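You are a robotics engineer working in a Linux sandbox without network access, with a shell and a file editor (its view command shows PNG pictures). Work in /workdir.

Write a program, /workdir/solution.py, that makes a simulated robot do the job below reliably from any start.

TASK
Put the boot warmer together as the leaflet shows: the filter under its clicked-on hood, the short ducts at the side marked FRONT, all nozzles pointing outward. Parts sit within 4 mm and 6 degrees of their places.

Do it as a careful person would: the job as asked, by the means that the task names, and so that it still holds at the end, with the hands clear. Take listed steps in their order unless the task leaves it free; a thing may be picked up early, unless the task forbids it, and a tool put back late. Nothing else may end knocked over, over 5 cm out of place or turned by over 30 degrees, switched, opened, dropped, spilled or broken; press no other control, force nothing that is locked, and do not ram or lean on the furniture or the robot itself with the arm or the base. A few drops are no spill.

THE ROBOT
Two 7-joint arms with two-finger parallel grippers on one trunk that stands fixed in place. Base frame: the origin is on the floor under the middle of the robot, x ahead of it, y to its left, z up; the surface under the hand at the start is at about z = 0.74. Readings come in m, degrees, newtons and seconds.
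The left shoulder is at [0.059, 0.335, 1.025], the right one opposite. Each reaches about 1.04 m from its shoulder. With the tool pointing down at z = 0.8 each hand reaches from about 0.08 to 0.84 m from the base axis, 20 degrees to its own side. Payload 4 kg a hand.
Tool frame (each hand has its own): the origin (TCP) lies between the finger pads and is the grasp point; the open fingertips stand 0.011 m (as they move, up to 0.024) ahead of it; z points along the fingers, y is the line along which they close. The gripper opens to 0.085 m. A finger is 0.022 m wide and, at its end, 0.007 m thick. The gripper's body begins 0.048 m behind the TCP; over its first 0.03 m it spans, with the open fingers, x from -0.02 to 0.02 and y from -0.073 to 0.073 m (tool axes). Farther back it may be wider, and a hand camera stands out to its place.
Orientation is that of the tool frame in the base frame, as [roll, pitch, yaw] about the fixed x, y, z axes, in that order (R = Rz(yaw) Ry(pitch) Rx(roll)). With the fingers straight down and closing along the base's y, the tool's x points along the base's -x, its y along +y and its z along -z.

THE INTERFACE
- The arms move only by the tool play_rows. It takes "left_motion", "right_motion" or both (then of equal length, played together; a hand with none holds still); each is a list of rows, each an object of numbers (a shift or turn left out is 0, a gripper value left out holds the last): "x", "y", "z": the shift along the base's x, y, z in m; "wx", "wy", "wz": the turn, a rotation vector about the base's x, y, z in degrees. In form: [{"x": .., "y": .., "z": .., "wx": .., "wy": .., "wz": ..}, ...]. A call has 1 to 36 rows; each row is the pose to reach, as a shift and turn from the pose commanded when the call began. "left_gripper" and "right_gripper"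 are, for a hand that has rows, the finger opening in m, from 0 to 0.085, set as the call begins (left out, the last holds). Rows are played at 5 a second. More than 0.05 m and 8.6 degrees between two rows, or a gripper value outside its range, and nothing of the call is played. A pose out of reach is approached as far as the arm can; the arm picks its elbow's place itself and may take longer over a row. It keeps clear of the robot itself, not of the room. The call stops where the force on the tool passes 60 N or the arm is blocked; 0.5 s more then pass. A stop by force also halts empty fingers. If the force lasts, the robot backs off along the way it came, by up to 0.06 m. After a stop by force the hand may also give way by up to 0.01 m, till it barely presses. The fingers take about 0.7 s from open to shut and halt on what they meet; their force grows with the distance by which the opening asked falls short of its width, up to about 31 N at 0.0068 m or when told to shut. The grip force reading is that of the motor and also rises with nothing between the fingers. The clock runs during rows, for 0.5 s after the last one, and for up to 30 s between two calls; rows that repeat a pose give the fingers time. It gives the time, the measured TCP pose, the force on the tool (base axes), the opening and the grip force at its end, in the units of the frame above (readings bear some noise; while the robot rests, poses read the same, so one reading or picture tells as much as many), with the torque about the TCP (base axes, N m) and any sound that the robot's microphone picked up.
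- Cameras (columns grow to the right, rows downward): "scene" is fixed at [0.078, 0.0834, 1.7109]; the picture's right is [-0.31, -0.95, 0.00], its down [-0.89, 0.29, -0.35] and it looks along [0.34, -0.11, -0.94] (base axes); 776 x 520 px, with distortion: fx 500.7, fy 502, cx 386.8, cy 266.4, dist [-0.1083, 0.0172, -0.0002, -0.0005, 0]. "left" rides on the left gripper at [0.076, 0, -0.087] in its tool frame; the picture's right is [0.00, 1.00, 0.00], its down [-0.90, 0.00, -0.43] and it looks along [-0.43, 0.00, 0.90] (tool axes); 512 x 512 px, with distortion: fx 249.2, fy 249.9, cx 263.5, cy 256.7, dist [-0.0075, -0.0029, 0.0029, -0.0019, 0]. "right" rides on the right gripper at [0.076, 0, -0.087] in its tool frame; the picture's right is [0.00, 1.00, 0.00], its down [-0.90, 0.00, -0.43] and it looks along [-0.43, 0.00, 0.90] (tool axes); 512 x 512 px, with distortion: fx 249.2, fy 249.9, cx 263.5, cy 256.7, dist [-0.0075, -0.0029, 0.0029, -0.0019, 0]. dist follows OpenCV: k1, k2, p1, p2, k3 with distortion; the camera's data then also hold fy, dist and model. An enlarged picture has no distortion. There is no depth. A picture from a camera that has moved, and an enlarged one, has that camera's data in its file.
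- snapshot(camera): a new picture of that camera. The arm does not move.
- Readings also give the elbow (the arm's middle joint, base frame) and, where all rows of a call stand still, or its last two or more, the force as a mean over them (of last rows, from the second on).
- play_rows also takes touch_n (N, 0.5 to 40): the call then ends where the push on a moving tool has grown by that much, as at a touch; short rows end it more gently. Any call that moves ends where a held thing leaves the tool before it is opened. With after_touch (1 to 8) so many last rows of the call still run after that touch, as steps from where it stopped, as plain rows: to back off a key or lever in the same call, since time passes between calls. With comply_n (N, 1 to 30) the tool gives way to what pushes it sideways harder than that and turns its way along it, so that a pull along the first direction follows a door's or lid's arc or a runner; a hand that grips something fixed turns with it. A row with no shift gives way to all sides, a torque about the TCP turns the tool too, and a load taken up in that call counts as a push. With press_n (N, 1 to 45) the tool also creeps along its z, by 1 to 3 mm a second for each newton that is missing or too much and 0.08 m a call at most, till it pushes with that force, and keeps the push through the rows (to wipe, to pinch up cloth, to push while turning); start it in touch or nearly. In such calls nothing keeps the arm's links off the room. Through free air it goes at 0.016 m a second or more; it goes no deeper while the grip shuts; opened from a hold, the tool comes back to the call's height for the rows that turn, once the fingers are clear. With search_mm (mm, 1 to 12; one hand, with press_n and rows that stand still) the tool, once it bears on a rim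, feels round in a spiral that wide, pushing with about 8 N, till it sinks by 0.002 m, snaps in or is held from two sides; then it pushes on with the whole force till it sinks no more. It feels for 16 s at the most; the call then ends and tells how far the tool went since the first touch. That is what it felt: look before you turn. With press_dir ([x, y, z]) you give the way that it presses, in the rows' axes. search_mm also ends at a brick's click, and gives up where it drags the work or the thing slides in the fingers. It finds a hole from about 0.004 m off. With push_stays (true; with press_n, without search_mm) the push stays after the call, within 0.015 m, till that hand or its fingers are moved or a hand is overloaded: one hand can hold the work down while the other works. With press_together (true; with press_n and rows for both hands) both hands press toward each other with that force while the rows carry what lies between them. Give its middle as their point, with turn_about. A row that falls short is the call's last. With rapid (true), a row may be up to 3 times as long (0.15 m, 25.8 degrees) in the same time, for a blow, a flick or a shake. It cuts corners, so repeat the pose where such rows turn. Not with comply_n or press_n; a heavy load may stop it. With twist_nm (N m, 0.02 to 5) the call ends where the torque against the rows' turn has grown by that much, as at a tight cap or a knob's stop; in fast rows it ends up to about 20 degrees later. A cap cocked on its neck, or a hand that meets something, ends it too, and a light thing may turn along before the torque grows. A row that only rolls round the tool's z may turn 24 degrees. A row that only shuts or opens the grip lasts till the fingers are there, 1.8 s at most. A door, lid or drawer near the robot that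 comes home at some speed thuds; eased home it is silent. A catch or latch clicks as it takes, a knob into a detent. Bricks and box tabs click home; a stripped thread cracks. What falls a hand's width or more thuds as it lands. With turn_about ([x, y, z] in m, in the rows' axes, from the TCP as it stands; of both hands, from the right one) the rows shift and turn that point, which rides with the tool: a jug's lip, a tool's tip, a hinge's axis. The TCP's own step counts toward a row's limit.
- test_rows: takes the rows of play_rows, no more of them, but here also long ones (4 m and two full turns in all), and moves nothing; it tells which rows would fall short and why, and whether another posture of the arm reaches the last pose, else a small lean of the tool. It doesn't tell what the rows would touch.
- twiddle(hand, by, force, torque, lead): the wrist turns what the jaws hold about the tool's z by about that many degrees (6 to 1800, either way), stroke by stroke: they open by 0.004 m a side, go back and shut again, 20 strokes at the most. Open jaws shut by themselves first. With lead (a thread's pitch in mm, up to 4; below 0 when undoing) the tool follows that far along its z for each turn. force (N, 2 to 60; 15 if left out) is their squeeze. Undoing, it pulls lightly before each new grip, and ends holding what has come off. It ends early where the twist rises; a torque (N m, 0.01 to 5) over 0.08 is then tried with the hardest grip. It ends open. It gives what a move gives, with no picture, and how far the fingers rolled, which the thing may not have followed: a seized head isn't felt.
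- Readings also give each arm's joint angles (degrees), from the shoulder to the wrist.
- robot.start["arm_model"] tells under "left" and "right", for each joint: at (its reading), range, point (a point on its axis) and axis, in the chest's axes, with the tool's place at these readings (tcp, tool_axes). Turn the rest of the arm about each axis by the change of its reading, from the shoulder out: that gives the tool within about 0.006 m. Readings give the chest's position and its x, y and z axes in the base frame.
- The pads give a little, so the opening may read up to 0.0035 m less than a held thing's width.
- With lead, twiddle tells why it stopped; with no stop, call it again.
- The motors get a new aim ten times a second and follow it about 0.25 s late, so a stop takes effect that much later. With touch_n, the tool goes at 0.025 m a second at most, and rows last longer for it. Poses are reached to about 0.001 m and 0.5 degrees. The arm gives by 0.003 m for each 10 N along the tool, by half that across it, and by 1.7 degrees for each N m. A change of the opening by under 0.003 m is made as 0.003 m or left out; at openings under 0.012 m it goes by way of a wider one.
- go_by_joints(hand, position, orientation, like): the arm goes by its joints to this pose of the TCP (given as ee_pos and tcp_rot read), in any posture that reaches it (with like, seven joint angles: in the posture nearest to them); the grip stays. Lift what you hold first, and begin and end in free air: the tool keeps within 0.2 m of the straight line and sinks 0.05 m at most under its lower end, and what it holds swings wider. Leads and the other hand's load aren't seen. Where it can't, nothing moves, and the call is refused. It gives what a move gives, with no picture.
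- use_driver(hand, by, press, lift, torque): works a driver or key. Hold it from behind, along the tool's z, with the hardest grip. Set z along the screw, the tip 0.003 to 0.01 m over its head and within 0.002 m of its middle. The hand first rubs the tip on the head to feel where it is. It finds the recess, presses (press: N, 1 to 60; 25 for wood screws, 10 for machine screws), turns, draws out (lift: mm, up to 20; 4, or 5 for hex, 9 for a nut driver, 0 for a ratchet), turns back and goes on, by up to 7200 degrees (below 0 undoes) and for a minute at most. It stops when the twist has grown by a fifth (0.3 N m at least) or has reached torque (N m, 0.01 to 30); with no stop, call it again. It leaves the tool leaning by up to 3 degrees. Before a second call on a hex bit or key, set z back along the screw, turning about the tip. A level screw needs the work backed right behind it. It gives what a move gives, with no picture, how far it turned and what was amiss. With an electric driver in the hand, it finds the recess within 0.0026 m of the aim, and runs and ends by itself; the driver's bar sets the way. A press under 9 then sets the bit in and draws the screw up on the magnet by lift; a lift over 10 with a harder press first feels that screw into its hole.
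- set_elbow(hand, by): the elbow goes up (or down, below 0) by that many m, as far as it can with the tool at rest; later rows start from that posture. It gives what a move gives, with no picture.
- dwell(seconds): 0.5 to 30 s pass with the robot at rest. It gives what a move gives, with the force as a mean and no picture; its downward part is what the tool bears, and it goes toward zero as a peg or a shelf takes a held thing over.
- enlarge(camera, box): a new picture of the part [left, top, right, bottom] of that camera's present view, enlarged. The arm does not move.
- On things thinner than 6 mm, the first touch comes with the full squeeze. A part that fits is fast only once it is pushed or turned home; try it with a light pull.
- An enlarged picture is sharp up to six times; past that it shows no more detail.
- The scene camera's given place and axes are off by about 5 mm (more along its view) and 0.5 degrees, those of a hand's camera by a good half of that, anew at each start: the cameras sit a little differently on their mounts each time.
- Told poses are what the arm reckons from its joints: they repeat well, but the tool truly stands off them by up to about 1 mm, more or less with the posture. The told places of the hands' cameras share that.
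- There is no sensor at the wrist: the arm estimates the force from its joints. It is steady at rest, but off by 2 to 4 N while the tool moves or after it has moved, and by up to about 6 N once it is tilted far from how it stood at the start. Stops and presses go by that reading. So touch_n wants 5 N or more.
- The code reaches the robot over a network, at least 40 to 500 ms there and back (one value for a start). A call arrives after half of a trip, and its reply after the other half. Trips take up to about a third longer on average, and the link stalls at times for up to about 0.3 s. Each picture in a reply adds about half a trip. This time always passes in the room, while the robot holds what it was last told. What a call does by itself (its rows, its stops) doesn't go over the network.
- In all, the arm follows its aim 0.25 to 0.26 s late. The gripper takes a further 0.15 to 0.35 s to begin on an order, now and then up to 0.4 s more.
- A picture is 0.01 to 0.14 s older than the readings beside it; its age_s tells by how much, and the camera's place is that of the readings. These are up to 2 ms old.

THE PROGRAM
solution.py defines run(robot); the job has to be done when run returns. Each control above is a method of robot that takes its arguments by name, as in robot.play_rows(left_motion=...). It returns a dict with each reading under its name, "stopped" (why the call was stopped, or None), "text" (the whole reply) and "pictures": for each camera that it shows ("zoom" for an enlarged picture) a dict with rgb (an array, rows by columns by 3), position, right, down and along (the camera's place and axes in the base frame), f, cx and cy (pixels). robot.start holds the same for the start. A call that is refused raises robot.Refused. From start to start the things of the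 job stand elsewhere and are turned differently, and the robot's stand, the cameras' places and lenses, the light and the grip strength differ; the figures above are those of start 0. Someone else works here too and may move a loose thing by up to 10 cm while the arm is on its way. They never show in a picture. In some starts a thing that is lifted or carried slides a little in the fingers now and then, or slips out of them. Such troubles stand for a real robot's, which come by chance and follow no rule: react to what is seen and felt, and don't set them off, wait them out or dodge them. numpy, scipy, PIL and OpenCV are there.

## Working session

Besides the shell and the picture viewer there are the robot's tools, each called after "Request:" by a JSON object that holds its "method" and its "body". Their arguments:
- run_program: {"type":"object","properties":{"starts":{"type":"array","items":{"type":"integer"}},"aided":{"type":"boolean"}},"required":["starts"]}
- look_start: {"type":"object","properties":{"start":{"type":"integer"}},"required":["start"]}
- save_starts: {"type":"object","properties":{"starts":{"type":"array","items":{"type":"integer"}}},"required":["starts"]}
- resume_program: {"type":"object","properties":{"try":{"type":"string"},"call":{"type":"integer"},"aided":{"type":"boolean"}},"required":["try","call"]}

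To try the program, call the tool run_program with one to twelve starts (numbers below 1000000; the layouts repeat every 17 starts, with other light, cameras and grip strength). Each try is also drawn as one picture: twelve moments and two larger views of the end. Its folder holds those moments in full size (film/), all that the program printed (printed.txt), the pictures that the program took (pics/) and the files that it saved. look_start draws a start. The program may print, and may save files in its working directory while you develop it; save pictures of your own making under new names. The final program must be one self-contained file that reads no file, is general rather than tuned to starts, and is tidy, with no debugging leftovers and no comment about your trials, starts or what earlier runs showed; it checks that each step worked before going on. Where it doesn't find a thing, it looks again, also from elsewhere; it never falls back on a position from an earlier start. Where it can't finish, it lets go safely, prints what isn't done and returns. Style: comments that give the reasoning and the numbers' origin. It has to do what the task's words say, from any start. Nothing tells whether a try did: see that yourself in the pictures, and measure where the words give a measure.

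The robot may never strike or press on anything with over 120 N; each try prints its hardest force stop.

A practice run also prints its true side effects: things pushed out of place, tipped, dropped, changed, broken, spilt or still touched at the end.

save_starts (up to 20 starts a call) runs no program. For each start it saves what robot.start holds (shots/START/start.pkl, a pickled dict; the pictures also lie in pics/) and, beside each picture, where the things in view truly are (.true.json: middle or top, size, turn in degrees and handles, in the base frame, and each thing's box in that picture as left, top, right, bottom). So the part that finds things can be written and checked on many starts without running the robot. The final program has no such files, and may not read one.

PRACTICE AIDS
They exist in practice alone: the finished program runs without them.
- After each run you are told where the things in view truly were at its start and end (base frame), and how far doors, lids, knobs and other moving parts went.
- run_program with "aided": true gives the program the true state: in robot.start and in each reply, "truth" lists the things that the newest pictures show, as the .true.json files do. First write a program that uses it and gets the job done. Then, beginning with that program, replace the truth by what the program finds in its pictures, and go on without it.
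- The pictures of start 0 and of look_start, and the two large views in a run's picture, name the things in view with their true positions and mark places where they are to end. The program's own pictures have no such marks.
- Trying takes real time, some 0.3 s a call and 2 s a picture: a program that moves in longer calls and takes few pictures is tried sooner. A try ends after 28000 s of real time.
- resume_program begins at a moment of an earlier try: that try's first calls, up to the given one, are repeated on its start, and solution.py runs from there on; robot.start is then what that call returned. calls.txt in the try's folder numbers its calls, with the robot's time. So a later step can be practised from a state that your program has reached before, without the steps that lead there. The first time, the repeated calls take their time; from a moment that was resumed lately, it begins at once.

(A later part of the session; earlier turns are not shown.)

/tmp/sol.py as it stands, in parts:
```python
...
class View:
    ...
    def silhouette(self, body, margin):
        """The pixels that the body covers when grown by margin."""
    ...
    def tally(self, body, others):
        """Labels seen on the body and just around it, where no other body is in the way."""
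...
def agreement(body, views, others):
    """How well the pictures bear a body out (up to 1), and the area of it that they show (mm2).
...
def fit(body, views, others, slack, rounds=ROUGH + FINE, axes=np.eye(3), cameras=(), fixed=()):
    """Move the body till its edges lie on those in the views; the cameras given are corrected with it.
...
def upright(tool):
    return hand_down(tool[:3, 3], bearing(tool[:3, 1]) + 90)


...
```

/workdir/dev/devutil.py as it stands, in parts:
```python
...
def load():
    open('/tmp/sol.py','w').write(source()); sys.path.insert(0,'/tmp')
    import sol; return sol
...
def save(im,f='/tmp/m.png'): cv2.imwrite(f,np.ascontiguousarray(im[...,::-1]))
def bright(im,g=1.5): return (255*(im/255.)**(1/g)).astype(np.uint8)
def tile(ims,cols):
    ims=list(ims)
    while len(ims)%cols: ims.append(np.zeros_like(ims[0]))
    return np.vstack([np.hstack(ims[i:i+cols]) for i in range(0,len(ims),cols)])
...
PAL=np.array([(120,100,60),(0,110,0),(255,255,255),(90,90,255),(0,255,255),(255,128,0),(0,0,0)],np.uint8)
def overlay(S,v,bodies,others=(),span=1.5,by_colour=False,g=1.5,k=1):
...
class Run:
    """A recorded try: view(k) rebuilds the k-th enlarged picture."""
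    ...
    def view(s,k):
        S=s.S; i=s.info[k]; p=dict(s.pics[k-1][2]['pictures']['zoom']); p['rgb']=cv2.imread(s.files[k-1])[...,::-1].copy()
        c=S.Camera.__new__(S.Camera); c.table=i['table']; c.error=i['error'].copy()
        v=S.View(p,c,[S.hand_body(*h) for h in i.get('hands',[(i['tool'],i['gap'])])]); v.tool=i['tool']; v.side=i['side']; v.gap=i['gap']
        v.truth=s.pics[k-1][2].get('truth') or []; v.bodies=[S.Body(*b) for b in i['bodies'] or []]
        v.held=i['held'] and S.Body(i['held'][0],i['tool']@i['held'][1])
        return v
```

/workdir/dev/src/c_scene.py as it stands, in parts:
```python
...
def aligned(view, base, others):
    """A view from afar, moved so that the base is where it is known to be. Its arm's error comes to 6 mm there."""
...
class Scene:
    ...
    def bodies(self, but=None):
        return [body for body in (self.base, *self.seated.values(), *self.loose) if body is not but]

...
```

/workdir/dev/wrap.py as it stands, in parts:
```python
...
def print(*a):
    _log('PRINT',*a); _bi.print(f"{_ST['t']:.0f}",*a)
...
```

Request:
{"method": "run_program", "body": {"starts": [18,20,21,23,24,25,28,31], "aided": true}}

```text
start 18: the program ran to its end; ended at 1080 s after 509 calls; force stops 0; side effects: none; picture: runs/012_start18/film.png
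truly, at the start (base frame, m): boot warmer base middle [0.467, 0.01, 0.768], turned -88.0 degrees; long air duct middle [0.516, 0.168, 0.8], turned -109.0 degrees; orange nozzle middle [0.407, 0.157, 0.784], turned -111.0 degrees; long air duct middle [0.581, -0.148, 0.8], turned 96.0 degrees; orange nozzle middle [0.485, -0.161, 0.784], turned -72.0 degrees; short air duct middle [0.403, 0.233, 0.773], turned -87.0 degrees; orange nozzle middle [0.305, 0.202, 0.784], turned -58.0 degrees; short air duct middle [0.537, -0.283, 0.773], turned -73.0 degrees; orange nozzle middle [0.382, -0.262, 0.784], turned -114.0 degrees; charcoal filter middle [0.285, 0.09, 0.765], turned 158.0 degrees; filter hood middle [0.279, -0.038, 0.75], turned -42.0 degrees; silver stud middle [0.309, -0.385, 0.762], turned -90.0 degrees; boot warmer leaflet middle [0.746, -0.08, 0.873], turned -87.0 degrees; red heel stud middle [0.309, -0.43, 0.765], turned -90.0 degrees
truly, at the end (base frame, m): boot warmer base middle [0.467, 0.01, 0.768], turned -88.0 degrees; long air duct middle [0.511, -0.053, 0.84], turned -88.0 degrees; orange nozzle middle [0.415, -0.056, 0.874], turned -89.0 degrees; long air duct middle [0.507, 0.075, 0.84], turned 92.0 degrees; orange nozzle middle [0.518, 0.076, 0.929], turned 92.0 degrees; short air duct middle [0.423, 0.073, 0.813], turned -88.0 degrees; orange nozzle middle [0.412, 0.072, 0.874], turned -89.0 degrees; short air duct middle [0.427, -0.055, 0.813], turned -88.0 degrees; orange nozzle middle [0.523, -0.052, 0.929], turned 92.0 degrees; charcoal filter middle [0.467, 0.01, 0.787], turned -89.0 degrees; filter hood middle [0.467, 0.01, 0.807], turned -89.0 degrees; silver stud middle [0.309, -0.592, 0.762], turned -90.0 degrees; long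 stud block middle [0.309, -0.66, 0.749], turned -90.0 degrees; yellow toe cleat middle [0.309, -0.475, 0.762], turned -90.0 degrees; red heel stud middle [0.309, -0.43, 0.765], turned -90.0 degrees; short stud block middle [0.309, -0.43, 0.749], turned -90.0 degrees
266 Looking again: something seems to have been moved.
405 Looking again: something seems to have been moved.
1080 The boot warmer is put together.

start 20: the program ran to its end; ended at 1745 s after 718 calls; force stops 0; side effects: none; picture: runs/012_start20/film.png
truly, at the start (base frame, m): boot warmer base middle [0.555, 0.026, 0.768], turned -96.0 degrees; long air duct middle [0.569, 0.202, 0.8], turned -112.0 degrees; orange nozzle middle [0.361, 0.198, 0.784], turned 119.0 degrees; long air duct middle [0.534, -0.133, 0.8], turned -115.0 degrees; orange nozzle middle [0.412, -0.134, 0.784], turned -91.0 degrees; short air duct middle [0.677, 0.286, 0.773], turned -10.0 degrees; orange nozzle middle [0.483, 0.286, 0.784], turned -88.0 degrees; short air duct middle [0.656, -0.139, 0.773], turned -83.0 degrees; orange nozzle middle [0.449, -0.232, 0.784], turned -69.0 degrees; charcoal filter middle [0.418, 0.121, 0.765], turned 43.0 degrees; filter hood middle [0.33, 0.015, 0.75], turned -76.0 degrees; silver stud middle [0.359, -0.335, 0.762], turned -90.0 degrees; red heel stud middle [0.359, -0.38, 0.765], turned -90.0 degrees; short stud block middle [0.359, -0.38, 0.749], turned -90.0 degrees; yellow toe cleat middle [0.359, -0.425, 0.762], turned -90.0 degrees
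truly, at the end (base frame, m): boot warmer base middle [0.554, 0.026, 0.768], turned -96.0 degrees; long air duct middle [0.603, 0.085, 0.84], turned -96.0 degrees; orange nozzle middle [0.419, 0.043, 0.774], turned 123.0 degrees; long air duct middle [0.59, -0.042, 0.84], turned 84.0 degrees; orange nozzle middle [0.615, 0.084, 0.929], turned 84.0 degrees; short air duct middle [0.519, 0.093, 0.813], turned 84.0 degrees; orange nozzle middle [0.494, -0.033, 0.874], turned -96.0 degrees; short air duct middle [0.506, -0.034, 0.813], turned -96.0 degrees; orange nozzle middle [0.601, -0.044, 0.929], turned 84.0 degrees; charcoal filter middle [0.555, 0.026, 0.787], turned 85.0 degrees; filter hood middle [0.554, 0.026, 0.807], turned 84.0 degrees; silver stud middle [0.359, -0.543, 0.762], turned -90.0 degrees; long stud block middle [0.359, -0.61, 0.749], turned -90.0 degrees; yellow toe cleat middle [0.359, -0.425, 0.762], turned -90.0 degrees; red heel stud middle [0.359, -0.38, 0.765], turned -90.0 degrees; black riser middle [0.429, -0.82, 0.761], turned -86.0 degrees
155 Looking again: the hood slipped out of the fingers.
426 Looking again: the short duct slipped out of the fingers.
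539 Looking again: the right hand did not get through: stopped in row 6 (right hand): the held thing left the tool; the commanded pose is now the measured one.
926 Looking again: the nozzle slipped out of the fingers.
987 Looking again: found no way to take hold of a nozzle.
1062 Looking again: found no way to take hold of a nozzle.
1230 Looking again: found no way to take hold of a nozzle.
1395 Looking again: found no way to take hold of a nozzle.
1558 Looking again: found no way to take hold of a nozzle.
1721 Looking again: found no way to take hold of a nozzle.
1744 Not done: nozzle

start 21: the program ran to its end; ended at 2575 s after 959 calls; force stops 0; side effects: none; picture: runs/012_start21/film.png
truly, at the start (base frame, m): boot warmer base middle [0.548, -0.091, 0.768], turned 95.0 degrees; long air duct middle [0.575, 0.07, 0.8], turned -53.0 degrees; orange nozzle middle [0.45, 0.089, 0.784], turned 92.0 degrees; long air duct middle [0.603, -0.253, 0.8], turned -124.0 degrees; orange nozzle middle [0.422, -0.284, 0.784], turned 84.0 degrees; short air duct middle [0.541, 0.141, 0.773], turned -66.0 degrees; orange nozzle middle [0.332, 0.08, 0.784], turned -60.0 degrees; short air duct middle [0.589, -0.357, 0.773], turned 140.0 degrees; orange nozzle middle [0.318, -0.286, 0.784], turned -64.0 degrees; charcoal filter middle [0.353, 0.001, 0.765], turned -77.0 degrees; filter hood middle [0.385, -0.108, 0.75], turned -124.0 degrees; silver stud middle [0.359, -0.485, 0.762], turned -90.0 degrees; red heel stud middle [0.359, -0.53, 0.765], turned -90.0 degrees; short stud block middle [0.359, -0.53, 0.749], turned -90.0 degrees; boot warmer leaflet middle [0.769, -0.118, 0.873], turned -85.0 degrees; yellow toe cleat middle [0.359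, -0.575, 0.762], turned -90.0 degrees
truly, at the end (base frame, m): boot warmer base middle [0.548, -0.091, 0.768], turned 95.0 degrees; long air duct middle [0.501, -0.031, 0.84], turned 95.0 degrees; orange nozzle middle [0.501, -0.16, 0.929], turned -85.0 degrees; long air duct middle [0.512, -0.159, 0.84], turned 95.0 degrees; orange nozzle middle [0.489, -0.032, 0.929], turned -85.0 degrees; short air duct middle [0.584, -0.023, 0.813], turned -84.0 degrees; orange nozzle middle [0.608, -0.149, 0.874], turned 95.0 degrees; short air duct middle [0.596, -0.151, 0.813], turned -85.0 degrees; orange nozzle middle [0.596, -0.022, 0.874], turned 96.0 degrees; charcoal filter middle [0.549, -0.09, 0.787], turned -85.0 degrees; filter hood middle [0.548, -0.091, 0.807], turned -85.0 degrees; yellow toe cleat middle [0.359, -0.575, 0.762], turned -90.0 degrees; red heel stud middle [0.359, -0.53, 0.765], turned -90.0 degrees; silver stud middle [0.359, -0.692, 0.762], turned -90.0 degrees; silver stud middle [0.359, -0.485, 0.762], turned -90.0 degrees; short stud block middle [0.359, -0.53, 0.749], turned -90.0 degrees
349 Looking again: the long duct does not go in.
571 Looking again: the long duct does not go in.
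1474 Looking again: the base and its FRONT label are not to be seen.
1699 Looking again: the base and its FRONT label are not to be seen.
1924 Looking again: the base and its FRONT label are not to be seen.
2085 Looking again: the base and its FRONT label are not to be seen.
2246 Looking again: the base and its FRONT label are not to be seen.
2406 Looking again: the base and its FRONT label are not to be seen.
2567 Looking again: the base and its FRONT label are not to be seen.
2574 The boot warmer is put together.

start 23: the program ran to its end; ended at 1872 s after 831 calls; force stops 0; side effects: none; picture: runs/012_start23/film.png
truly, at the start (base frame, m): boot warmer base middle [0.519, -0.109, 0.768], turned -86.0 degrees; long air duct middle [0.478, 0.042, 0.8], turned -130.0 degrees; orange nozzle middle [0.38, -0.007, 0.784], turned -113.0 degrees; long air duct middle [0.541, -0.26, 0.8], turned -71.0 degrees; orange nozzle middle [0.421, -0.27, 0.784], turned -77.0 degrees; short air duct middle [0.445, 0.145, 0.773], turned -21.0 degrees; orange nozzle middle [0.348, 0.13, 0.784], turned -113.0 degrees; short air duct middle [0.553, -0.385, 0.773], turned -159.0 degrees; orange nozzle middle [0.323, -0.305, 0.784], turned -121.0 degrees; charcoal filter middle [0.276, 0.047, 0.765], turned -95.0 degrees; filter hood middle [0.258, -0.117, 0.75], turned -71.0 degrees; silver stud middle [0.309, -0.485, 0.762], turned -90.0 degrees; red heel stud middle [0.309, -0.53, 0.765], turned -90.0 degrees; boot warmer leaflet middle [0.74, -0.167, 0.873], turned -94.0 degrees; short stud block middle [0.309, -0.53, 0.749], turned -90.0 degrees; yellow toe cleat middle [0.309, -0.575, 0.762], turned -90.0 degrees
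truly, at the end (base frame, m): boot warmer base middle [0.52, -0.109, 0.768], turned -86.0 degrees; long air duct middle [0.566, -0.17, 0.84], turned -86.0 degrees; orange nozzle middle [0.578, -0.169, 0.929], turned 94.0 degrees; long air duct middle [0.557, -0.042, 0.84], turned 94.0 degrees; orange nozzle middle [0.569, -0.041, 0.929], turned 94.0 degrees; short air duct middle [0.473, -0.048, 0.813], turned -86.0 degrees; orange nozzle middle [0.462, -0.05, 0.874], turned -86.0 degrees; short air duct middle [0.482, -0.176, 0.813], turned 94.0 degrees; orange nozzle middle [0.47, -0.177, 0.874], turned -86.0 degrees; filter hood middle [0.52, -0.109, 0.807], turned 94.0 degrees; yellow toe cleat middle [0.309, -0.575, 0.762], turned -90.0 degrees; red heel stud middle [0.309, -0.53, 0.765], turned -90.0 degrees; silver stud middle [0.309, -0.692, 0.762], turned -90.0 degrees; silver stud middle [0.309, -0.485, 0.762], turned -90.0 degrees; short stud block middle [0.309, -0.53, 0.749], turned -90.0 degrees; long stud block middle [0.309, -0.76, 0.749], turned -90.0 degrees
107 Looking again: something seems to have been moved.
201 Looking again: something seems to have been moved.
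348 Looking again: something seems to have been moved.
444 Looking again: something seems to have been moved.
622 Looking again: cannot see how the long duct sits in the fingers.
737 Looking again: something seems to have been moved.
895 Looking again: the long duct does not go in.
1263 Looking again: something seems to have been moved.
1388 Looking again: something seems to have been moved.
1872 The boot warmer is put together.

start 24: the program ran to its end; ended at 750 s after 404 calls; force stops 0; side effects: none; picture: runs/012_start24/film.png
truly, at the start (base frame, m): boot warmer base middle [0.563, 0.115, 0.768], turned -100.0 degrees; long air duct middle [0.604, 0.272, 0.8], turned 96.0 degrees; orange nozzle middle [0.427, 0.275, 0.784], turned -79.0 degrees; long air duct middle [0.625, -0.055, 0.8], turned -102.0 degrees; orange nozzle middle [0.422, -0.032, 0.784], turned -86.0 degrees; short air duct middle [0.593, 0.338, 0.773], turned -90.0 degrees; orange nozzle middle [0.415, 0.36, 0.784], turned -100.0 degrees; short air duct middle [0.53, -0.135, 0.773], turned -82.0 degrees; orange nozzle middle [0.431, -0.136, 0.784], turned -103.0 degrees; charcoal filter middle [0.371, 0.086, 0.765], turned 103.0 degrees; filter hood middle [0.527, -0.036, 0.75], turned -79.0 degrees; silver stud middle [0.409, -0.285, 0.762], turned -90.0 degrees; red heel stud middle [0.409, -0.33, 0.765], turned -90.0 degrees; short stud block middle [0.409, -0.33, 0.749], turned -90.0 degrees; yellow toe cleat middle [0.409, -0.375, 0.762], turned -90.0 degrees
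truly, at the end (base frame, m): boot warmer base middle [0.563, 0.115, 0.768], turned -100.0 degrees; long air duct middle [0.593, 0.045, 0.84], turned 80.0 degrees; orange nozzle middle [0.627, 0.169, 0.929], turned 80.0 degrees; long air duct middle [0.616, 0.171, 0.84], turned 80.0 degrees; orange nozzle middle [0.605, 0.043, 0.929], turned 80.0 degrees; short air duct middle [0.533, 0.185, 0.813], turned -100.0 degrees; orange nozzle middle [0.522, 0.187, 0.874], turned -100.0 degrees; short air duct middle [0.511, 0.059, 0.813], turned 79.0 degrees; orange nozzle middle [0.499, 0.062, 0.874], turned -101.0 degrees; filter hood middle [0.563, 0.115, 0.807], turned 80.0 degrees; silver stud middle [0.409, -0.492, 0.762], turned -90.0 degrees; long stud block middle [0.409, -0.56, 0.749], turned -90.0 degrees; black riser middle [0.479, -0.77, 0.761], turned -86.0 degrees; yellow toe cleat middle [0.409, -0.375, 0.762], turned -90.0 degrees; red heel stud middle [0.409, -0.33, 0.765], turned -90.0 degrees
750 The boot warmer is put together.

start 25: the program ran to its end; ended at 786 s after 389 calls; force stops 0; side effects: none; picture: runs/012_start25/film.png
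truly, at the start (base frame, m): boot warmer base middle [0.527, -0.114, 0.768], turned -96.0 degrees; long air duct middle [0.522, 0.04, 0.8], turned -175.0 degrees; orange nozzle middle [0.364, 0.068, 0.784], turned -72.0 degrees; long air duct middle [0.569, -0.265, 0.8], turned 125.0 degrees; orange nozzle middle [0.446, -0.282, 0.784], turned -90.0 degrees; short air duct middle [0.558, 0.161, 0.773], turned -77.0 degrees; orange nozzle middle [0.343, 0.14, 0.784], turned -118.0 degrees; short air duct middle [0.594, -0.359, 0.773], turned -86.0 degrees; orange nozzle middle [0.483, -0.409, 0.784], turned -69.0 degrees; charcoal filter middle [0.329, -0.08, 0.765], turned -67.0 degrees; filter hood middle [0.363, -0.286, 0.75], turned 41.0 degrees; silver stud middle [0.359, -0.485, 0.762], turned -90.0 degrees; red heel stud middle [0.359, -0.53, 0.765], turned -90.0 degrees; short stud block middle [0.359, -0.53, 0.749], turned -90.0 degrees; yellow toe cleat middle [0.359, -0.575, 0.762], turned -90.0 degrees; silver stud middle [0.359, -0.693, 0.762], turned -90.0 degrees
truly, at the end (base frame, m): boot warmer base middle [0.527, -0.114, 0.768], turned -96.0 degrees; long air duct middle [0.562, -0.182, 0.84], turned 84.0 degrees; orange nozzle middle [0.466, -0.172, 0.874], turned -97.0 degrees; long air duct middle [0.575, -0.055, 0.84], turned 84.0 degrees; orange nozzle middle [0.573, -0.183, 0.929], turned 84.0 degrees; short air duct middle [0.492, -0.046, 0.813], turned -96.0 degrees; orange nozzle middle [0.481, -0.045, 0.874], turned -96.0 degrees; short air duct middle [0.478, -0.173, 0.813], turned -96.0 degrees; orange nozzle middle [0.587, -0.056, 0.929], turned 84.0 degrees; charcoal filter middle [0.526, -0.114, 0.787], turned 84.0 degrees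; filter hood middle [0.527, -0.114, 0.807], turned 84.0 degrees; yellow toe cleat middle [0.359, -0.575, 0.762], turned -90.0 degrees; red heel stud middle [0.359, -0.53, 0.765], turned -90.0 degrees; silver stud middle [0.359, -0.693, 0.762], turned -90.0 degrees; silver stud middle [0.359, -0.485, 0.762], turned -90.0 degrees; short stud block middle [0.359, -0.53, 0.749], turned -90.0 degrees
786 The boot warmer is put together.

start 28: the program ran to its end; ended at 1004 s after 527 calls; force stops 0; side effects: none; picture: runs/012_start28/film.png
truly, at the start (base frame, m): boot warmer base middle [0.611, 0.055, 0.768], turned -47.0 degrees; long air duct middle [0.507, 0.191, 0.8], turned -24.0 degrees; orange nozzle middle [0.415, 0.065, 0.784], turned -96.0 degrees; long air duct middle [0.738, -0.045, 0.8], turned -75.0 degrees; orange nozzle middle [0.698, -0.101, 0.784], turned 36.0 degrees; short air duct middle [0.448, 0.226, 0.773], turned -48.0 degrees; orange nozzle middle [0.395, 0.165, 0.784], turned -60.0 degrees; short air duct middle [0.828, -0.126, 0.773], turned -36.0 degrees; orange nozzle middle [0.751, -0.197, 0.784], turned -86.0 degrees; charcoal filter middle [0.49, -0.052, 0.765], turned -10.0 degrees; filter hood middle [0.632, -0.169, 0.75], turned 15.0 degrees
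truly, at the end (base frame, m): boot warmer base middle [0.611, 0.055, 0.768], turned -47.0 degrees; long air duct middle [0.685, 0.037, 0.84], turned 133.0 degrees; orange nozzle middle [0.606, 0.138, 0.929], turned 133.0 degrees; long air duct middle [0.598, 0.13, 0.84], turned -47.0 degrees; orange nozzle middle [0.615, -0.029, 0.874], turned -47.0 degrees; short air duct middle [0.624, -0.021, 0.813], turned 133.0 degrees; orange nozzle middle [0.694, 0.045, 0.929], turned 133.0 degrees; short air duct middle [0.537, 0.073, 0.813], turned 133.0 degrees; orange nozzle middle [0.528, 0.065, 0.874], turned -47.0 degrees; charcoal filter middle [0.612, 0.055, 0.787], turned 133.0 degrees; filter hood middle [0.611, 0.055, 0.807], turned -47.0 degrees
422 Looking again: something seems to have been moved.
558 Looking again: something seems to have been moved.
1004 The boot warmer is put together.

start 31: the program ran to its end; ended at 478 s after 219 calls; force stops 0; side effects: none; picture: runs/012_start31/film.png
truly, at the start (base frame, m): boot warmer base middle [0.596, 0.073, 0.768], turned 134.0 degrees; long air duct middle [0.663, 0.182, 0.8], turned -77.0 degrees; orange nozzle middle [0.448, 0.174, 0.784], turned -76.0 degrees; long air duct middle [0.764, -0.035, 0.8], turned 165.0 degrees; orange nozzle middle [0.693, -0.076, 0.784], turned -147.0 degrees; short air duct middle [0.542, 0.29, 0.773], turned -29.0 degrees; orange nozzle middle [0.343, 0.034, 0.784], turned -27.0 degrees; short air duct middle [0.829, -0.077, 0.773], turned -23.0 degrees; orange nozzle middle [0.557, -0.196, 0.784], turned -83.0 degrees; charcoal filter middle [0.467, -0.111, 0.765], turned -9.0 degrees; filter hood middle [0.468, -0.007, 0.75], turned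 -61.0 degrees; boot warmer leaflet middle [0.77, 0.29, 0.873], turned -44.0 degrees
truly, at the end (base frame, m): boot warmer base middle [0.597, 0.073, 0.768], turned 134.0 degrees; long air duct middle [0.522, 0.09, 0.84], turned -46.0 degrees; orange nozzle middle [0.448, 0.174, 0.784], turned -76.0 degrees; long air duct middle [0.764, -0.035, 0.8], turned 165.0 degrees; orange nozzle middle [0.693, -0.076, 0.784], turned -147.0 degrees; short air duct middle [0.542, 0.29, 0.773], turned -29.0 degrees; orange nozzle middle [0.343, 0.034, 0.784], turned -27.0 degrees; short air duct middle [0.829, -0.077, 0.773], turned -23.0 degrees; orange nozzle middle [0.557, -0.196, 0.784], turned -83.0 degrees; charcoal filter middle [0.596, 0.072, 0.787], turned 134.0 degrees; filter hood middle [0.597, 0.073, 0.807], turned 134.0 degrees; boot warmer leaflet middle [0.77, 0.29, 0.873], turned -44.0 degrees; silver stud middle [0.774, -0.337, 0.762], turned -45.0 degrees; red heel stud middle [0.805, -0.368, 0.765], turned -45.0 degrees; short stud block middle [0.805, -0.368, 0.749], turned -45.0 degrees; yellow toe cleat middle [0.837, -0.4, 0.762], turned -45.0 degrees
99 Looking again: something seems to have been moved.
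198 Looking again: something seems to have been moved.
471 Looking again: something seems to have been moved.
478 Looking again: a call was refused (row 5 steps farther than a row can; nothing moved).
478 Looking again: a call was refused (row 5 steps farther than a row can; nothing moved).
478 Looking again: a call was refused (row 5 steps farther than a row can; nothing moved).
478 Looking again: a call was refused (row 5 steps farther than a row can; nothing moved).
478 Looking again: a call was refused (row 5 steps farther than a row can; nothing moved).
478 Looking again: a call was refused (row 5 steps farther than a row can; nothing moved).
478 Not done: long duct, short duct, short duct, nozzle, nozzle, nozzle, nozzle
```

```bash
cd /workdir/dev; for s in 18 23 28 31; do grep -B1 "PRINT Looking again: something" ../runs/012_start$s/log.txt | grep -v '^--' | cut -c1-60 | tr '\n' ' ' | sed 's/PRINT Looking again: something[a-z ]*/ALARM\n/g'; echo; done; tail -14 ../runs/012_start31/log.txt | cut -c1-200 | head -9
```

```text
[ 266.5 c130 p41]   stray 935 [ 266.5 c130 p41] ALARM
[ 404.7 c180 p51]   stray 1272 [ 404.7 c180 p51] ALARM

[ 106.7 c45 p19]   stray 1325 [ 106.7 c45 p19] ALARM
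[ 201.4 c74 p26]   stray 1523 [ 201.4 c74 p26] ALARM
[ 347.7 c140 p43]   stray 2644 [ 347.7 c140 p43] ALARM
[ 443.9 c170 p50]   stray 1509 [ 443.9 c170 p50] ALARM
[ 737.3 c288 p79]   stray 672 [ 737.3 c288 p79] ALARM
[1263.0 c531 p146]   stray 3224 [1263.0 c531 p146] ALARM
[1387.8 c583 p156]   stray 2820 [1387.8 c583 p156] ALARM

[ 422.2 c253 p74]   stray 767 [ 422.2 c253 p74] ALARM
[ 558.0 c308 p84]   stray 677 [ 558.0 c308 p84] ALARM

[  99.3 c46 p19]   stray 1653 [  99.3 c46 p19] ALARM
[ 198.0 c75 p26]   stray 1485 [ 198.0 c75 p26] ALARM
[ 471.0 c210 p63]   stray 2786 [ 471.0 c210 p63] ALARM

[ 477.8 c213 p63] PRINT Looking again: a call was refused (row 5 steps farther than a row can; nothing moved).
[ 477.8 c213 p63] REFUSED play_rows row 5 steps farther than a row can; nothing moved
[ 477.8 c214 p63] PRINT Looking again: a call was refused (row 5 steps farther than a row can; nothing moved).
[ 477.8 c214 p63] REFUSED play_rows row 5 steps farther than a row can; nothing moved
[ 477.8 c215 p63] PRINT Looking again: a call was refused (row 5 steps farther than a row can; nothing moved).
[ 477.8 c215 p63] REFUSED play_rows row 5 steps farther than a row can; nothing moved
[ 477.8 c216 p63] PRINT Looking again: a call was refused (row 5 steps farther than a row can; nothing moved).
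[ 477.8 c216 p63] REFUSED play_rows row 5 steps farther than a row can; nothing moved
[ 477.8 c217 p63] PRINT Looking again: a call was refused (row 5 steps farther than a row can; nothing moved).
```

```bash
cd /workdir/dev; cat > t8.py <<'E'
from devutil import *
import sys
S=load()
ims=[]
for a in sys.argv[1:]:
    name,k=a.split(':'); R=Run(S,name); v=R.view(int(k))
    im=bright(v.rgb); st=np.isin(v.labels,(S.GREY,S.TEAL,S.ORANGE))
    for b in v.bodies+([v.held] if v.held else []):
        m=v.silhouette(b,.005); st&=~m
        cv2.drawContours(im,cv2.findContours(m.astype(np.uint8),0,1)[0],-1,(255,255,0),1)
    st=cv2.morphologyEx(st.astype(np.uint8),cv2.MORPH_OPEN,np.ones((7,7)))
    cv2.drawContours(im,cv2.findContours(st,0,1)[0],-1,(255,0,255),1)
    ims.append(cv2.resize(im,(440,440),interpolation=cv2.INTER_AREA))
save(tile(ims,3))
E
OMP_NUM_THREADS=1 python3 t8.py 012_start18:41 012_start23:19 012_start23:43 012_start23:146 012_start28:74 012_start31:19 012_start31:63 012_start18:51 012_start23:79
```

```text
(no output)
```

View /tmp/m.png

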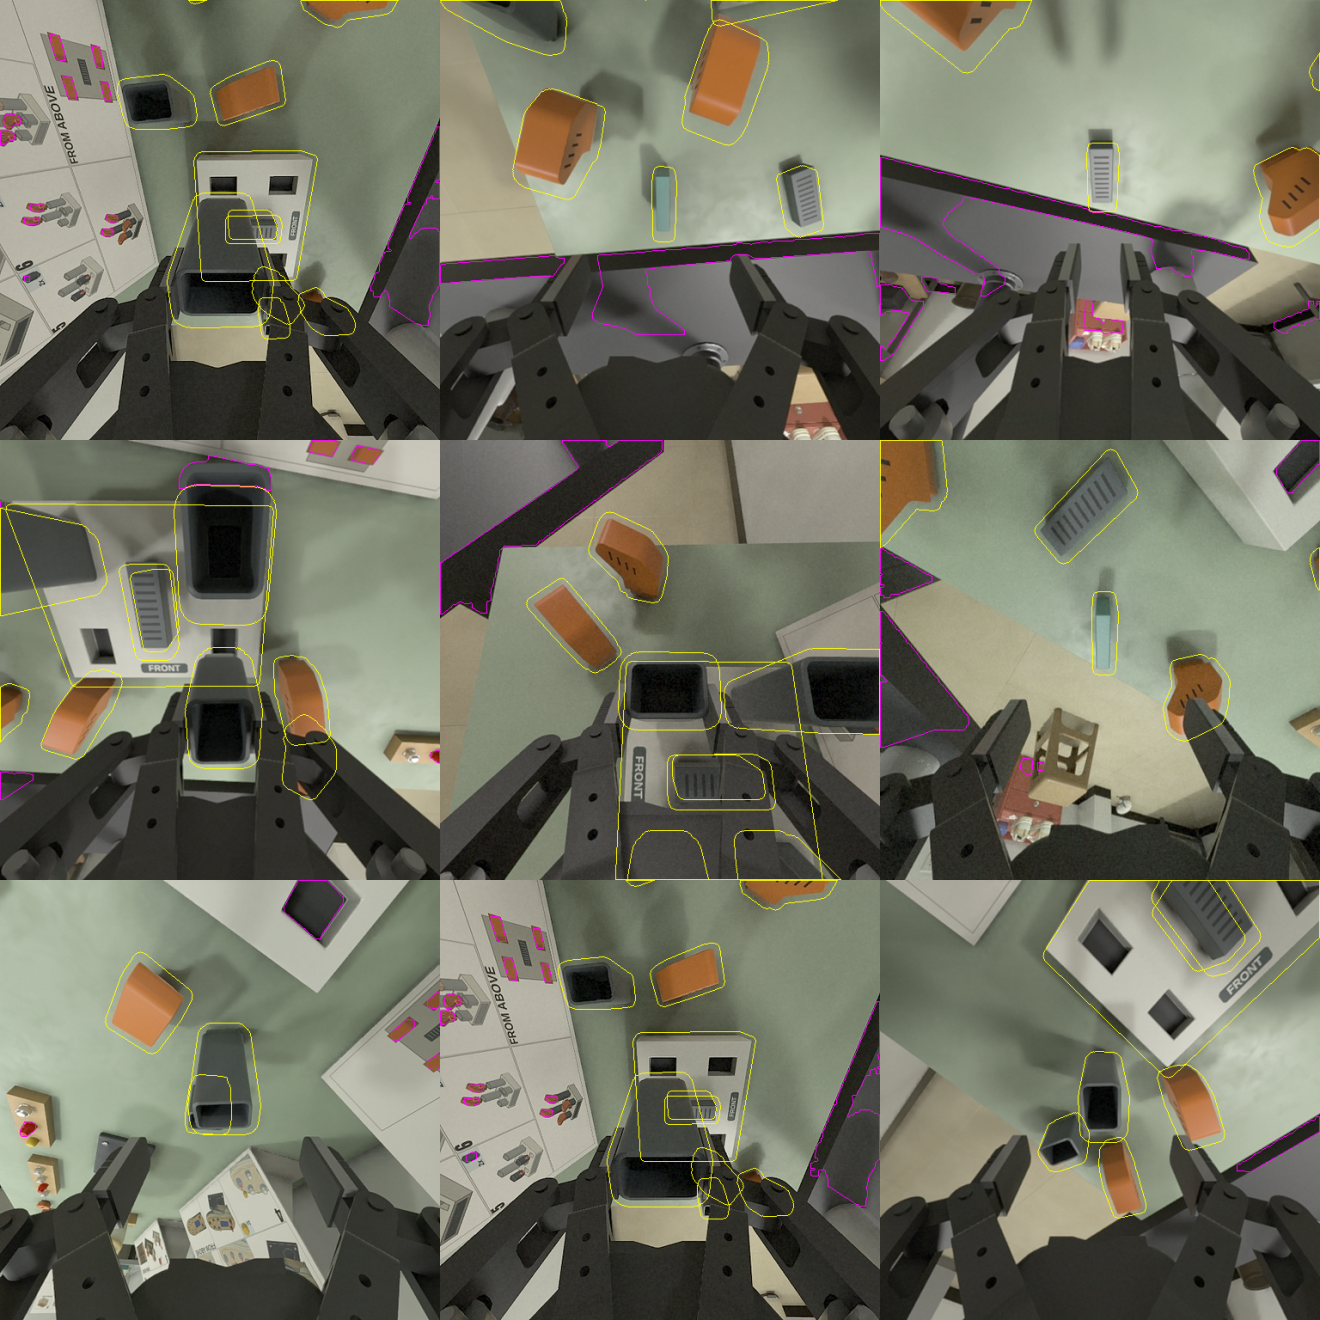

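```bash
cd /workdir/dev; python3 - <<'E'
import pickle,numpy as np
d=pickle.load(open('../runs/012_start31/rec.pkl','rb'))['rec']
for i in range(203,214):
    n,k,r=d[i]
    if n=='enlarge': continue
    h='left' if 'left_motion' in k or k.get('hand')=='left' else 'right'
    print(i,n,h,r and (r[h+'_ee_pos'],r[h+'_tcp_rot'],r[h+'_joint angles']))
print(np.round([list(x.values()) for x in k[h+'_motion']][:8],3))
E
grep PLAN ../runs/012_start31/log.txt | tail -1 | cut -c1-150; awk '/PLAN place 2/{f=1} f' ../runs/012_start21/log.txt | head -32 | cut -c1-185
```

```text
203 play_rows left ([0.5218, 0.0896, 1.1107], [179.7, -0.2, 43.8], [22.5, 29.7, -10.0, 55.4, 5.1, 94.9, -74.6])
204 go_by_joints left ([0.4959, 0.4231, 1.0898], [179.6, 54.8, 104.5], [-56.7, 32.3, -23.5, 81.9, -38.3, 90.4, -62.8])
205 play_rows left ([0.4959, 0.4219, 1.0906], [-179.7, 55.2, 105.4], [-56.7, 32.3, -23.4, 82.1, -38.7, 90.4, -63.2])
206 go_by_joints right ([0.6102, -0.0864, 1.1104], [180.0, -0.1, 162.6], [19.8, 47.8, -20.0, 22.9, 15.6, 110.4, 134.6])
207 play_rows right ([0.6104, -0.0862, 1.1101], [-180.0, -0.1, 162.5], [19.8, 47.9, -20.0, 22.8, 15.6, 110.4, 134.6])
208 play_rows right ([0.7413, -0.0269, 0.9145], [179.8, 20.3, 162.5], [26.9, 58.5, -10.1, 39.7, 25.2, 69.8, 125.1])
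210 go_by_joints left ([0.4008, 0.5997, 1.1104], [179.9, 0.1, 0.3], [-60.6, 19.8, -33.2, 73.9, 10.7, 89.5, 28.6])
211 play_rows left ([0.3996, 0.6003, 1.1094], [179.9, 0.1, -0.2], [-60.8, 19.7, -33.2, 74.2, 10.6, 89.3, 29.2])
212 play_rows right None
213 play_rows right None
[[ 0.0000e+00  0.0000e+00  2.6000e-02  0.0000e+00  0.0000e+00  0.0000e+00]
 [ 0.0000e+00  0.0000e+00  5.3000e-02  0.0000e+00  0.0000e+00  0.0000e+00]
 [ 0.0000e+00  0.0000e+00  8.0000e-02  0.0000e+00  0.0000e+00  0.0000e+00]
 [-7.0000e-03 -4.0000e-03  1.0600e-01  0.0000e+00  0.0000e+00  0.0000e+00]
 [-4.5000e-02 -2.4000e-02  1.3600e-01  1.9680e+00  6.4750e+00  1.1000e-02]
 [-8.7000e-02 -4.3000e-02  1.6600e-01  3.9360e+00  1.2949e+01  2.2000e-02]
 [-1.3100e-01 -5.9000e-02  1.9600e-01  5.9040e+00  1.9424e+01  3.3000e-02]]
[ 453.2 c203 p62] PLAN place 3 long duct direct right w 44.6 tilt 20 20 from [765.0, -34.0, 801.0] lean 0 to [610.0, -3.0, 840.0] lean 0 real 407
[ 224.8 c112 p38] PLAN place 2 long duct direct left w 32.6 tilt 0 0 from [575.0, 70.0, 801.0] lean 0 to [501.0, -31.0, 840.0] lean 0 real 218
[ 251.3 c121 p40]   refit long duct [0.0, 0.2, 0.1] 1.4 [0.95, 0.95, 0.94] vs truth [0.0, 0.4, 0.6] yaw -0.3 lean 0.1/0
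[ 260.5 c125 p40]   feel -0.9 F [1.6, 1.0, 0.0]
[ 266.5 c129 p40]   gap 32.4
[ 275.5 c134 p42]   refit base [0.5, 0.1, -0.0] 0.1 [0.94, 0.94, 0.94] vs truth [1.0, 0.2, 1.9] yaw 0.5 lean 0.0/0
[ 275.5 c135 p43]   held [0.7, 0.1, -0.0] turn [0.1, 0.3, 0.4] n 5 0.81 [0.83, 0.77] vs truth [-0.0, -0.6, 0.1] yaw 0.1 lean 0.6/0
[ 282.2 c140 p45]   refit base [-0.3, -0.1, -0.0] 0.0 [0.94, 0.94, 0.93] vs truth [0.8, 0.1, 1.9] yaw 0.5 lean 0.0/0
[ 282.2 c141 p46]   held [0.5, 0.4, -3.3] turn [0.1, 0.4, -0.9] n 35 0.82 [0.59, 0.78] vs truth [1.1, -0.6, 2.8] yaw 0.4 lean 0.4/0
[ 294.4 c145 p46]   feel 9.2 F [1.9, 0.4, 1.4]
[ 296.1 c146 p46]    play {'press_n': 12, 'press_dir': [0, 0, -1]} z [500.5, -30.9, 889.8] F [-1.9, 1.2, 11.4]   
[ 297.8 c149 p48]   refit base [0.0, -0.0, -0.0] 0.0 [0.94, 0.95, 0.95] vs truth [0.8, 0.1, 1.9] yaw 0.5 lean 0.0/0
[ 297.8 c150 p49]   held [0.4, -0.2, -6.2] turn [0.7, 1.3, -0.3] n 35 0.82 [0.52, 0.75] vs truth [1.2, -0.0, 9.3] yaw 0.8 lean 1.5/1
[ 308.2 c154 p49]   feel 31.3 F [0.6, 2.3, -0.9]
[ 312.4 c155 p49]    play {'press_n': 10, 'press_dir': [0, 0, -1], 'search_mm': 3} z [500.0, -31.6, 889.6] F [1.7, 0.8, -0.7] stopped in row 4 (left hand): it sank and bears again, or i
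[ 314.0 c158 p51]   refit base [0.0, 0.0, -0.0] 0.0 [0.96, 0.96, 0.96] vs truth [0.8, 0.1, 1.9] yaw 0.5 lean 0.0/0
[ 314.0 c159 p52]   held [-0.4, 0.1, 0.0] turn [0.1, 0.6, -0.2] n 35 0.78 [0.83, 0.58] vs truth [0.9, -0.0, 10.0] yaw 1.4 lean 2.6/0
[ 323.1 c162 p52]   feel 30.7 F [1.4, 0.4, -1.3]
[ 329.5 c163 p52]    play {'press_n': 10, 'press_dir': [0, 0, -1], 'search_mm': 3} z [503.2, -30.8, 890.5] F [1.1, 0.8, 0.3] stopped in row 4 (left hand): it sank and bears again, or is
[ 330.9 c166 p54]   refit base [-0.1, -0.0, 0.0] 0.0 [0.95, 0.94, 0.94] vs truth [0.7, 0.1, 1.9] yaw 0.5 lean 0.0/0
[ 330.9 c167 p55]   held [-0.0, -0.2, 0.0] turn [-0.0, 0.2, -0.1] n 35 0.78 [0.83, 0.57] vs truth [0.7, -0.3, 9.7] yaw 1.6 lean 1.2/2
[ 341.1 c171 p55]   feel 30.6 F [1.8, -0.8, 1.0]
[ 347.4 c172 p55]    play {'press_n': 10, 'press_dir': [0, 0, -1], 'search_mm': 3} z [503.9, -29.1, 890.7] F [1.5, -0.2, 0.0] stopped in row 4 (left hand): it sank and bears again, or i
[ 348.8 c173 p55] PRINT Looking again: the long duct does not go in.
[ 377.7 c182 p56]   feel 25.0 F [2.4, -0.8, 1.3]
[ 441.7 c207 p62] SCENE 6 views; base [548.8, -91.0, 770.0] 95.5 seated [0, 1] [-0.0, 0.85, -0.14, -0.11, -0.17, -0.16, -0.08, -0.05, -0.11, -0.1] loose no[450,89,784]0/0.79 no[333,80,7
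[ 441.7 c207 p62] PLAN place 2 long duct direct left w 32.6 tilt 0 0 from [578.0, 73.0, 801.0] lean 0 to [501.0, -31.0, 840.0] lean 0 real 431
[ 472.1 c215 p64]   refit long duct [0.0, 0.2, 0.1] 1.5 [0.97, 0.97, 0.96] vs truth [0.3, 0.4, 0.6] yaw 0.2 lean 0.1/0
[ 481.3 c219 p64]   feel -0.6 F [0.4, -1.9, 0.4]
[ 487.8 c223 p64]   gap 32.8
[ 496.5 c228 p66]   refit base [-0.1, 0.2, -0.0] 0.0 [0.94, 0.94, 0.94] vs truth [0.7, 0.2, 2.0] yaw 0.5 lean 0.0/0
[ 496.5 c229 p67]   held [0.9, 0.2, 0.0] turn [-0.4, 0.2, -0.1] n 5 0.79 [0.76, 0.74] vs truth [0.2, -0.4, 0.4] yaw 0.3 lean 0.3/0
[ 503.2 c234 p69]   refit base [-0.0, -0.0, -0.0] 0.0 [0.97, 0.97, 0.97] vs truth [0.7, 0.2, 1.9] yaw 0.5 lean 0.0/0
```

```bash
cd /workdir/dev; cat > t8.py <<'E'
from devutil import *
import sys
S=load()
ims=[]
for a in sys.argv[1:]:
    name,k=a.split(':'); k=int(k); R=Run(S,name); v=R.view(k-1); known=v.held
    s=S.aligned(R.view(k),v.bodies[0],v.bodies[1:]+[known])
    b=S.fit(known,[v],v.bodies,(1.5,1.5,.05,.5,.5,.5),[(2.5,False)]+S.FINE,S.upright(v.tool)[:3,:3])[0]
    print(v.tally(b,v.bodies).round(),S.agreement(b,[v],v.bodies),S.agreement(known,[v],v.bodies))
    ims+=[cv2.resize(x,(480,480),interpolation=cv2.INTER_AREA) for x in (overlay(S,v,[b],v.bodies,span=1.5,g=1.8),PAL[v.labels],overlay(S,s,[known],v.bodies,span=2,g=1.8))]
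save(tile(ims,3))
E
grep -B3 "PRINT Looking again: cannot see" ../runs/012_start23/log.txt | cut -c1-170;  awk '/PLAN place 2/{f++} f==3' ../runs/012_start23/log.txt | grep "held\|feel\|PRINT"| head -12 | cut -c1-150; OMP_NUM_THREADS=1 python3 t8.py 012_start21:46 012_start21:49
```

```text
[ 615.4 c244 p68]   feel 0.0 F [1.3, -1.8, 0.9]
[ 617.3 c245 p68]   gap 32.4
[ 622.0 c249 p70]   refit base [4.4, 4.6, 0.0] 1.3 [0.48, 0.48, 0.75] vs truth [-1.9, 1.2, 2.0] yaw -0.2 lean 0.0/0
[ 622.0 c250 p71] PRINT Looking again: cannot see how the long duct sits in the fingers.
[ 834.4 c321 p87]   feel -0.8 F [0.9, -1.0, 1.1]
[ 846.1 c330 p90]   held [0.5, -2.0, -6.2] turn [-0.9, 0.2, 0.3] n 5 0.9 [0.49, 0.83] vs truth [4.6, 2.6, 6.3] yaw 0.0 lean 0.8/0
[ 851.2 c336 p93]   held [0.1, 0.2, 3.9] turn [0.5, -1.4, -0.6] n 5 0.88 [0.83, 0.81] vs truth [5.0, 2.4, 1.9] yaw 0.1 lean 1.8/1
[ 860.1 c340 p93]   feel 8.9 F [1.0, -1.3, 1.9]
[ 862.9 c345 p96]   held [-0.1, 0.0, 0.3] turn [0.0, -0.0, -0.3] n 5 0.87 [0.79, 0.87] vs truth [4.4, 1.6, 2.1] yaw 0.9 lean 0.1/1
[ 870.6 c348 p96]   feel 8.6 F [3.5, -1.9, 1.0]
[ 873.5 c353 p99]   held [-0.1, 0.1, -0.0] turn [0.1, -0.1, 0.1] n 5 0.89 [0.93, 0.85] vs truth [4.2, 2.1, 2.3] yaw 0.8 lean 0.1/1
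[ 882.4 c357 p99]   feel 8.9 F [0.6, 0.4, 1.3]
[ 885.3 c362 p102]   held [0.0, -0.4, -0.0] turn [-0.1, 0.2, -0.1] n 5 0.88 [0.91, 0.83] vs truth [4.7, 1.5, 2.0] yaw 0.8 lean 0.2/1
[ 891.8 c364 p102]   feel 8.9 F [1.7, -1.0, 1.0]
[ 894.7 c366 p102] PRINT Looking again: the long duct does not go in.
[ 921.8 c375 p103]   feel 17.3 F [0.5, -0.4, 0.6]
[[   0.    0.  185. 4539.    0.   22.]
 [   0.   87.    0.  163.    0.    0.]] (np.float64(0.5906464503294073), np.float64(4746.184220000429)) (np.float64(0.5709279581080751), np.float64(4714.607928188766))
[[   0.   11.  191. 4604.    0.    0.]
 [   0.  101.    0.    0.    0.    0.]] (np.float64(0.7589582926637919), np.float64(4806.515200522599)) (np.float64(0.8527984876753623), np.float64(4838.255497603444))
```

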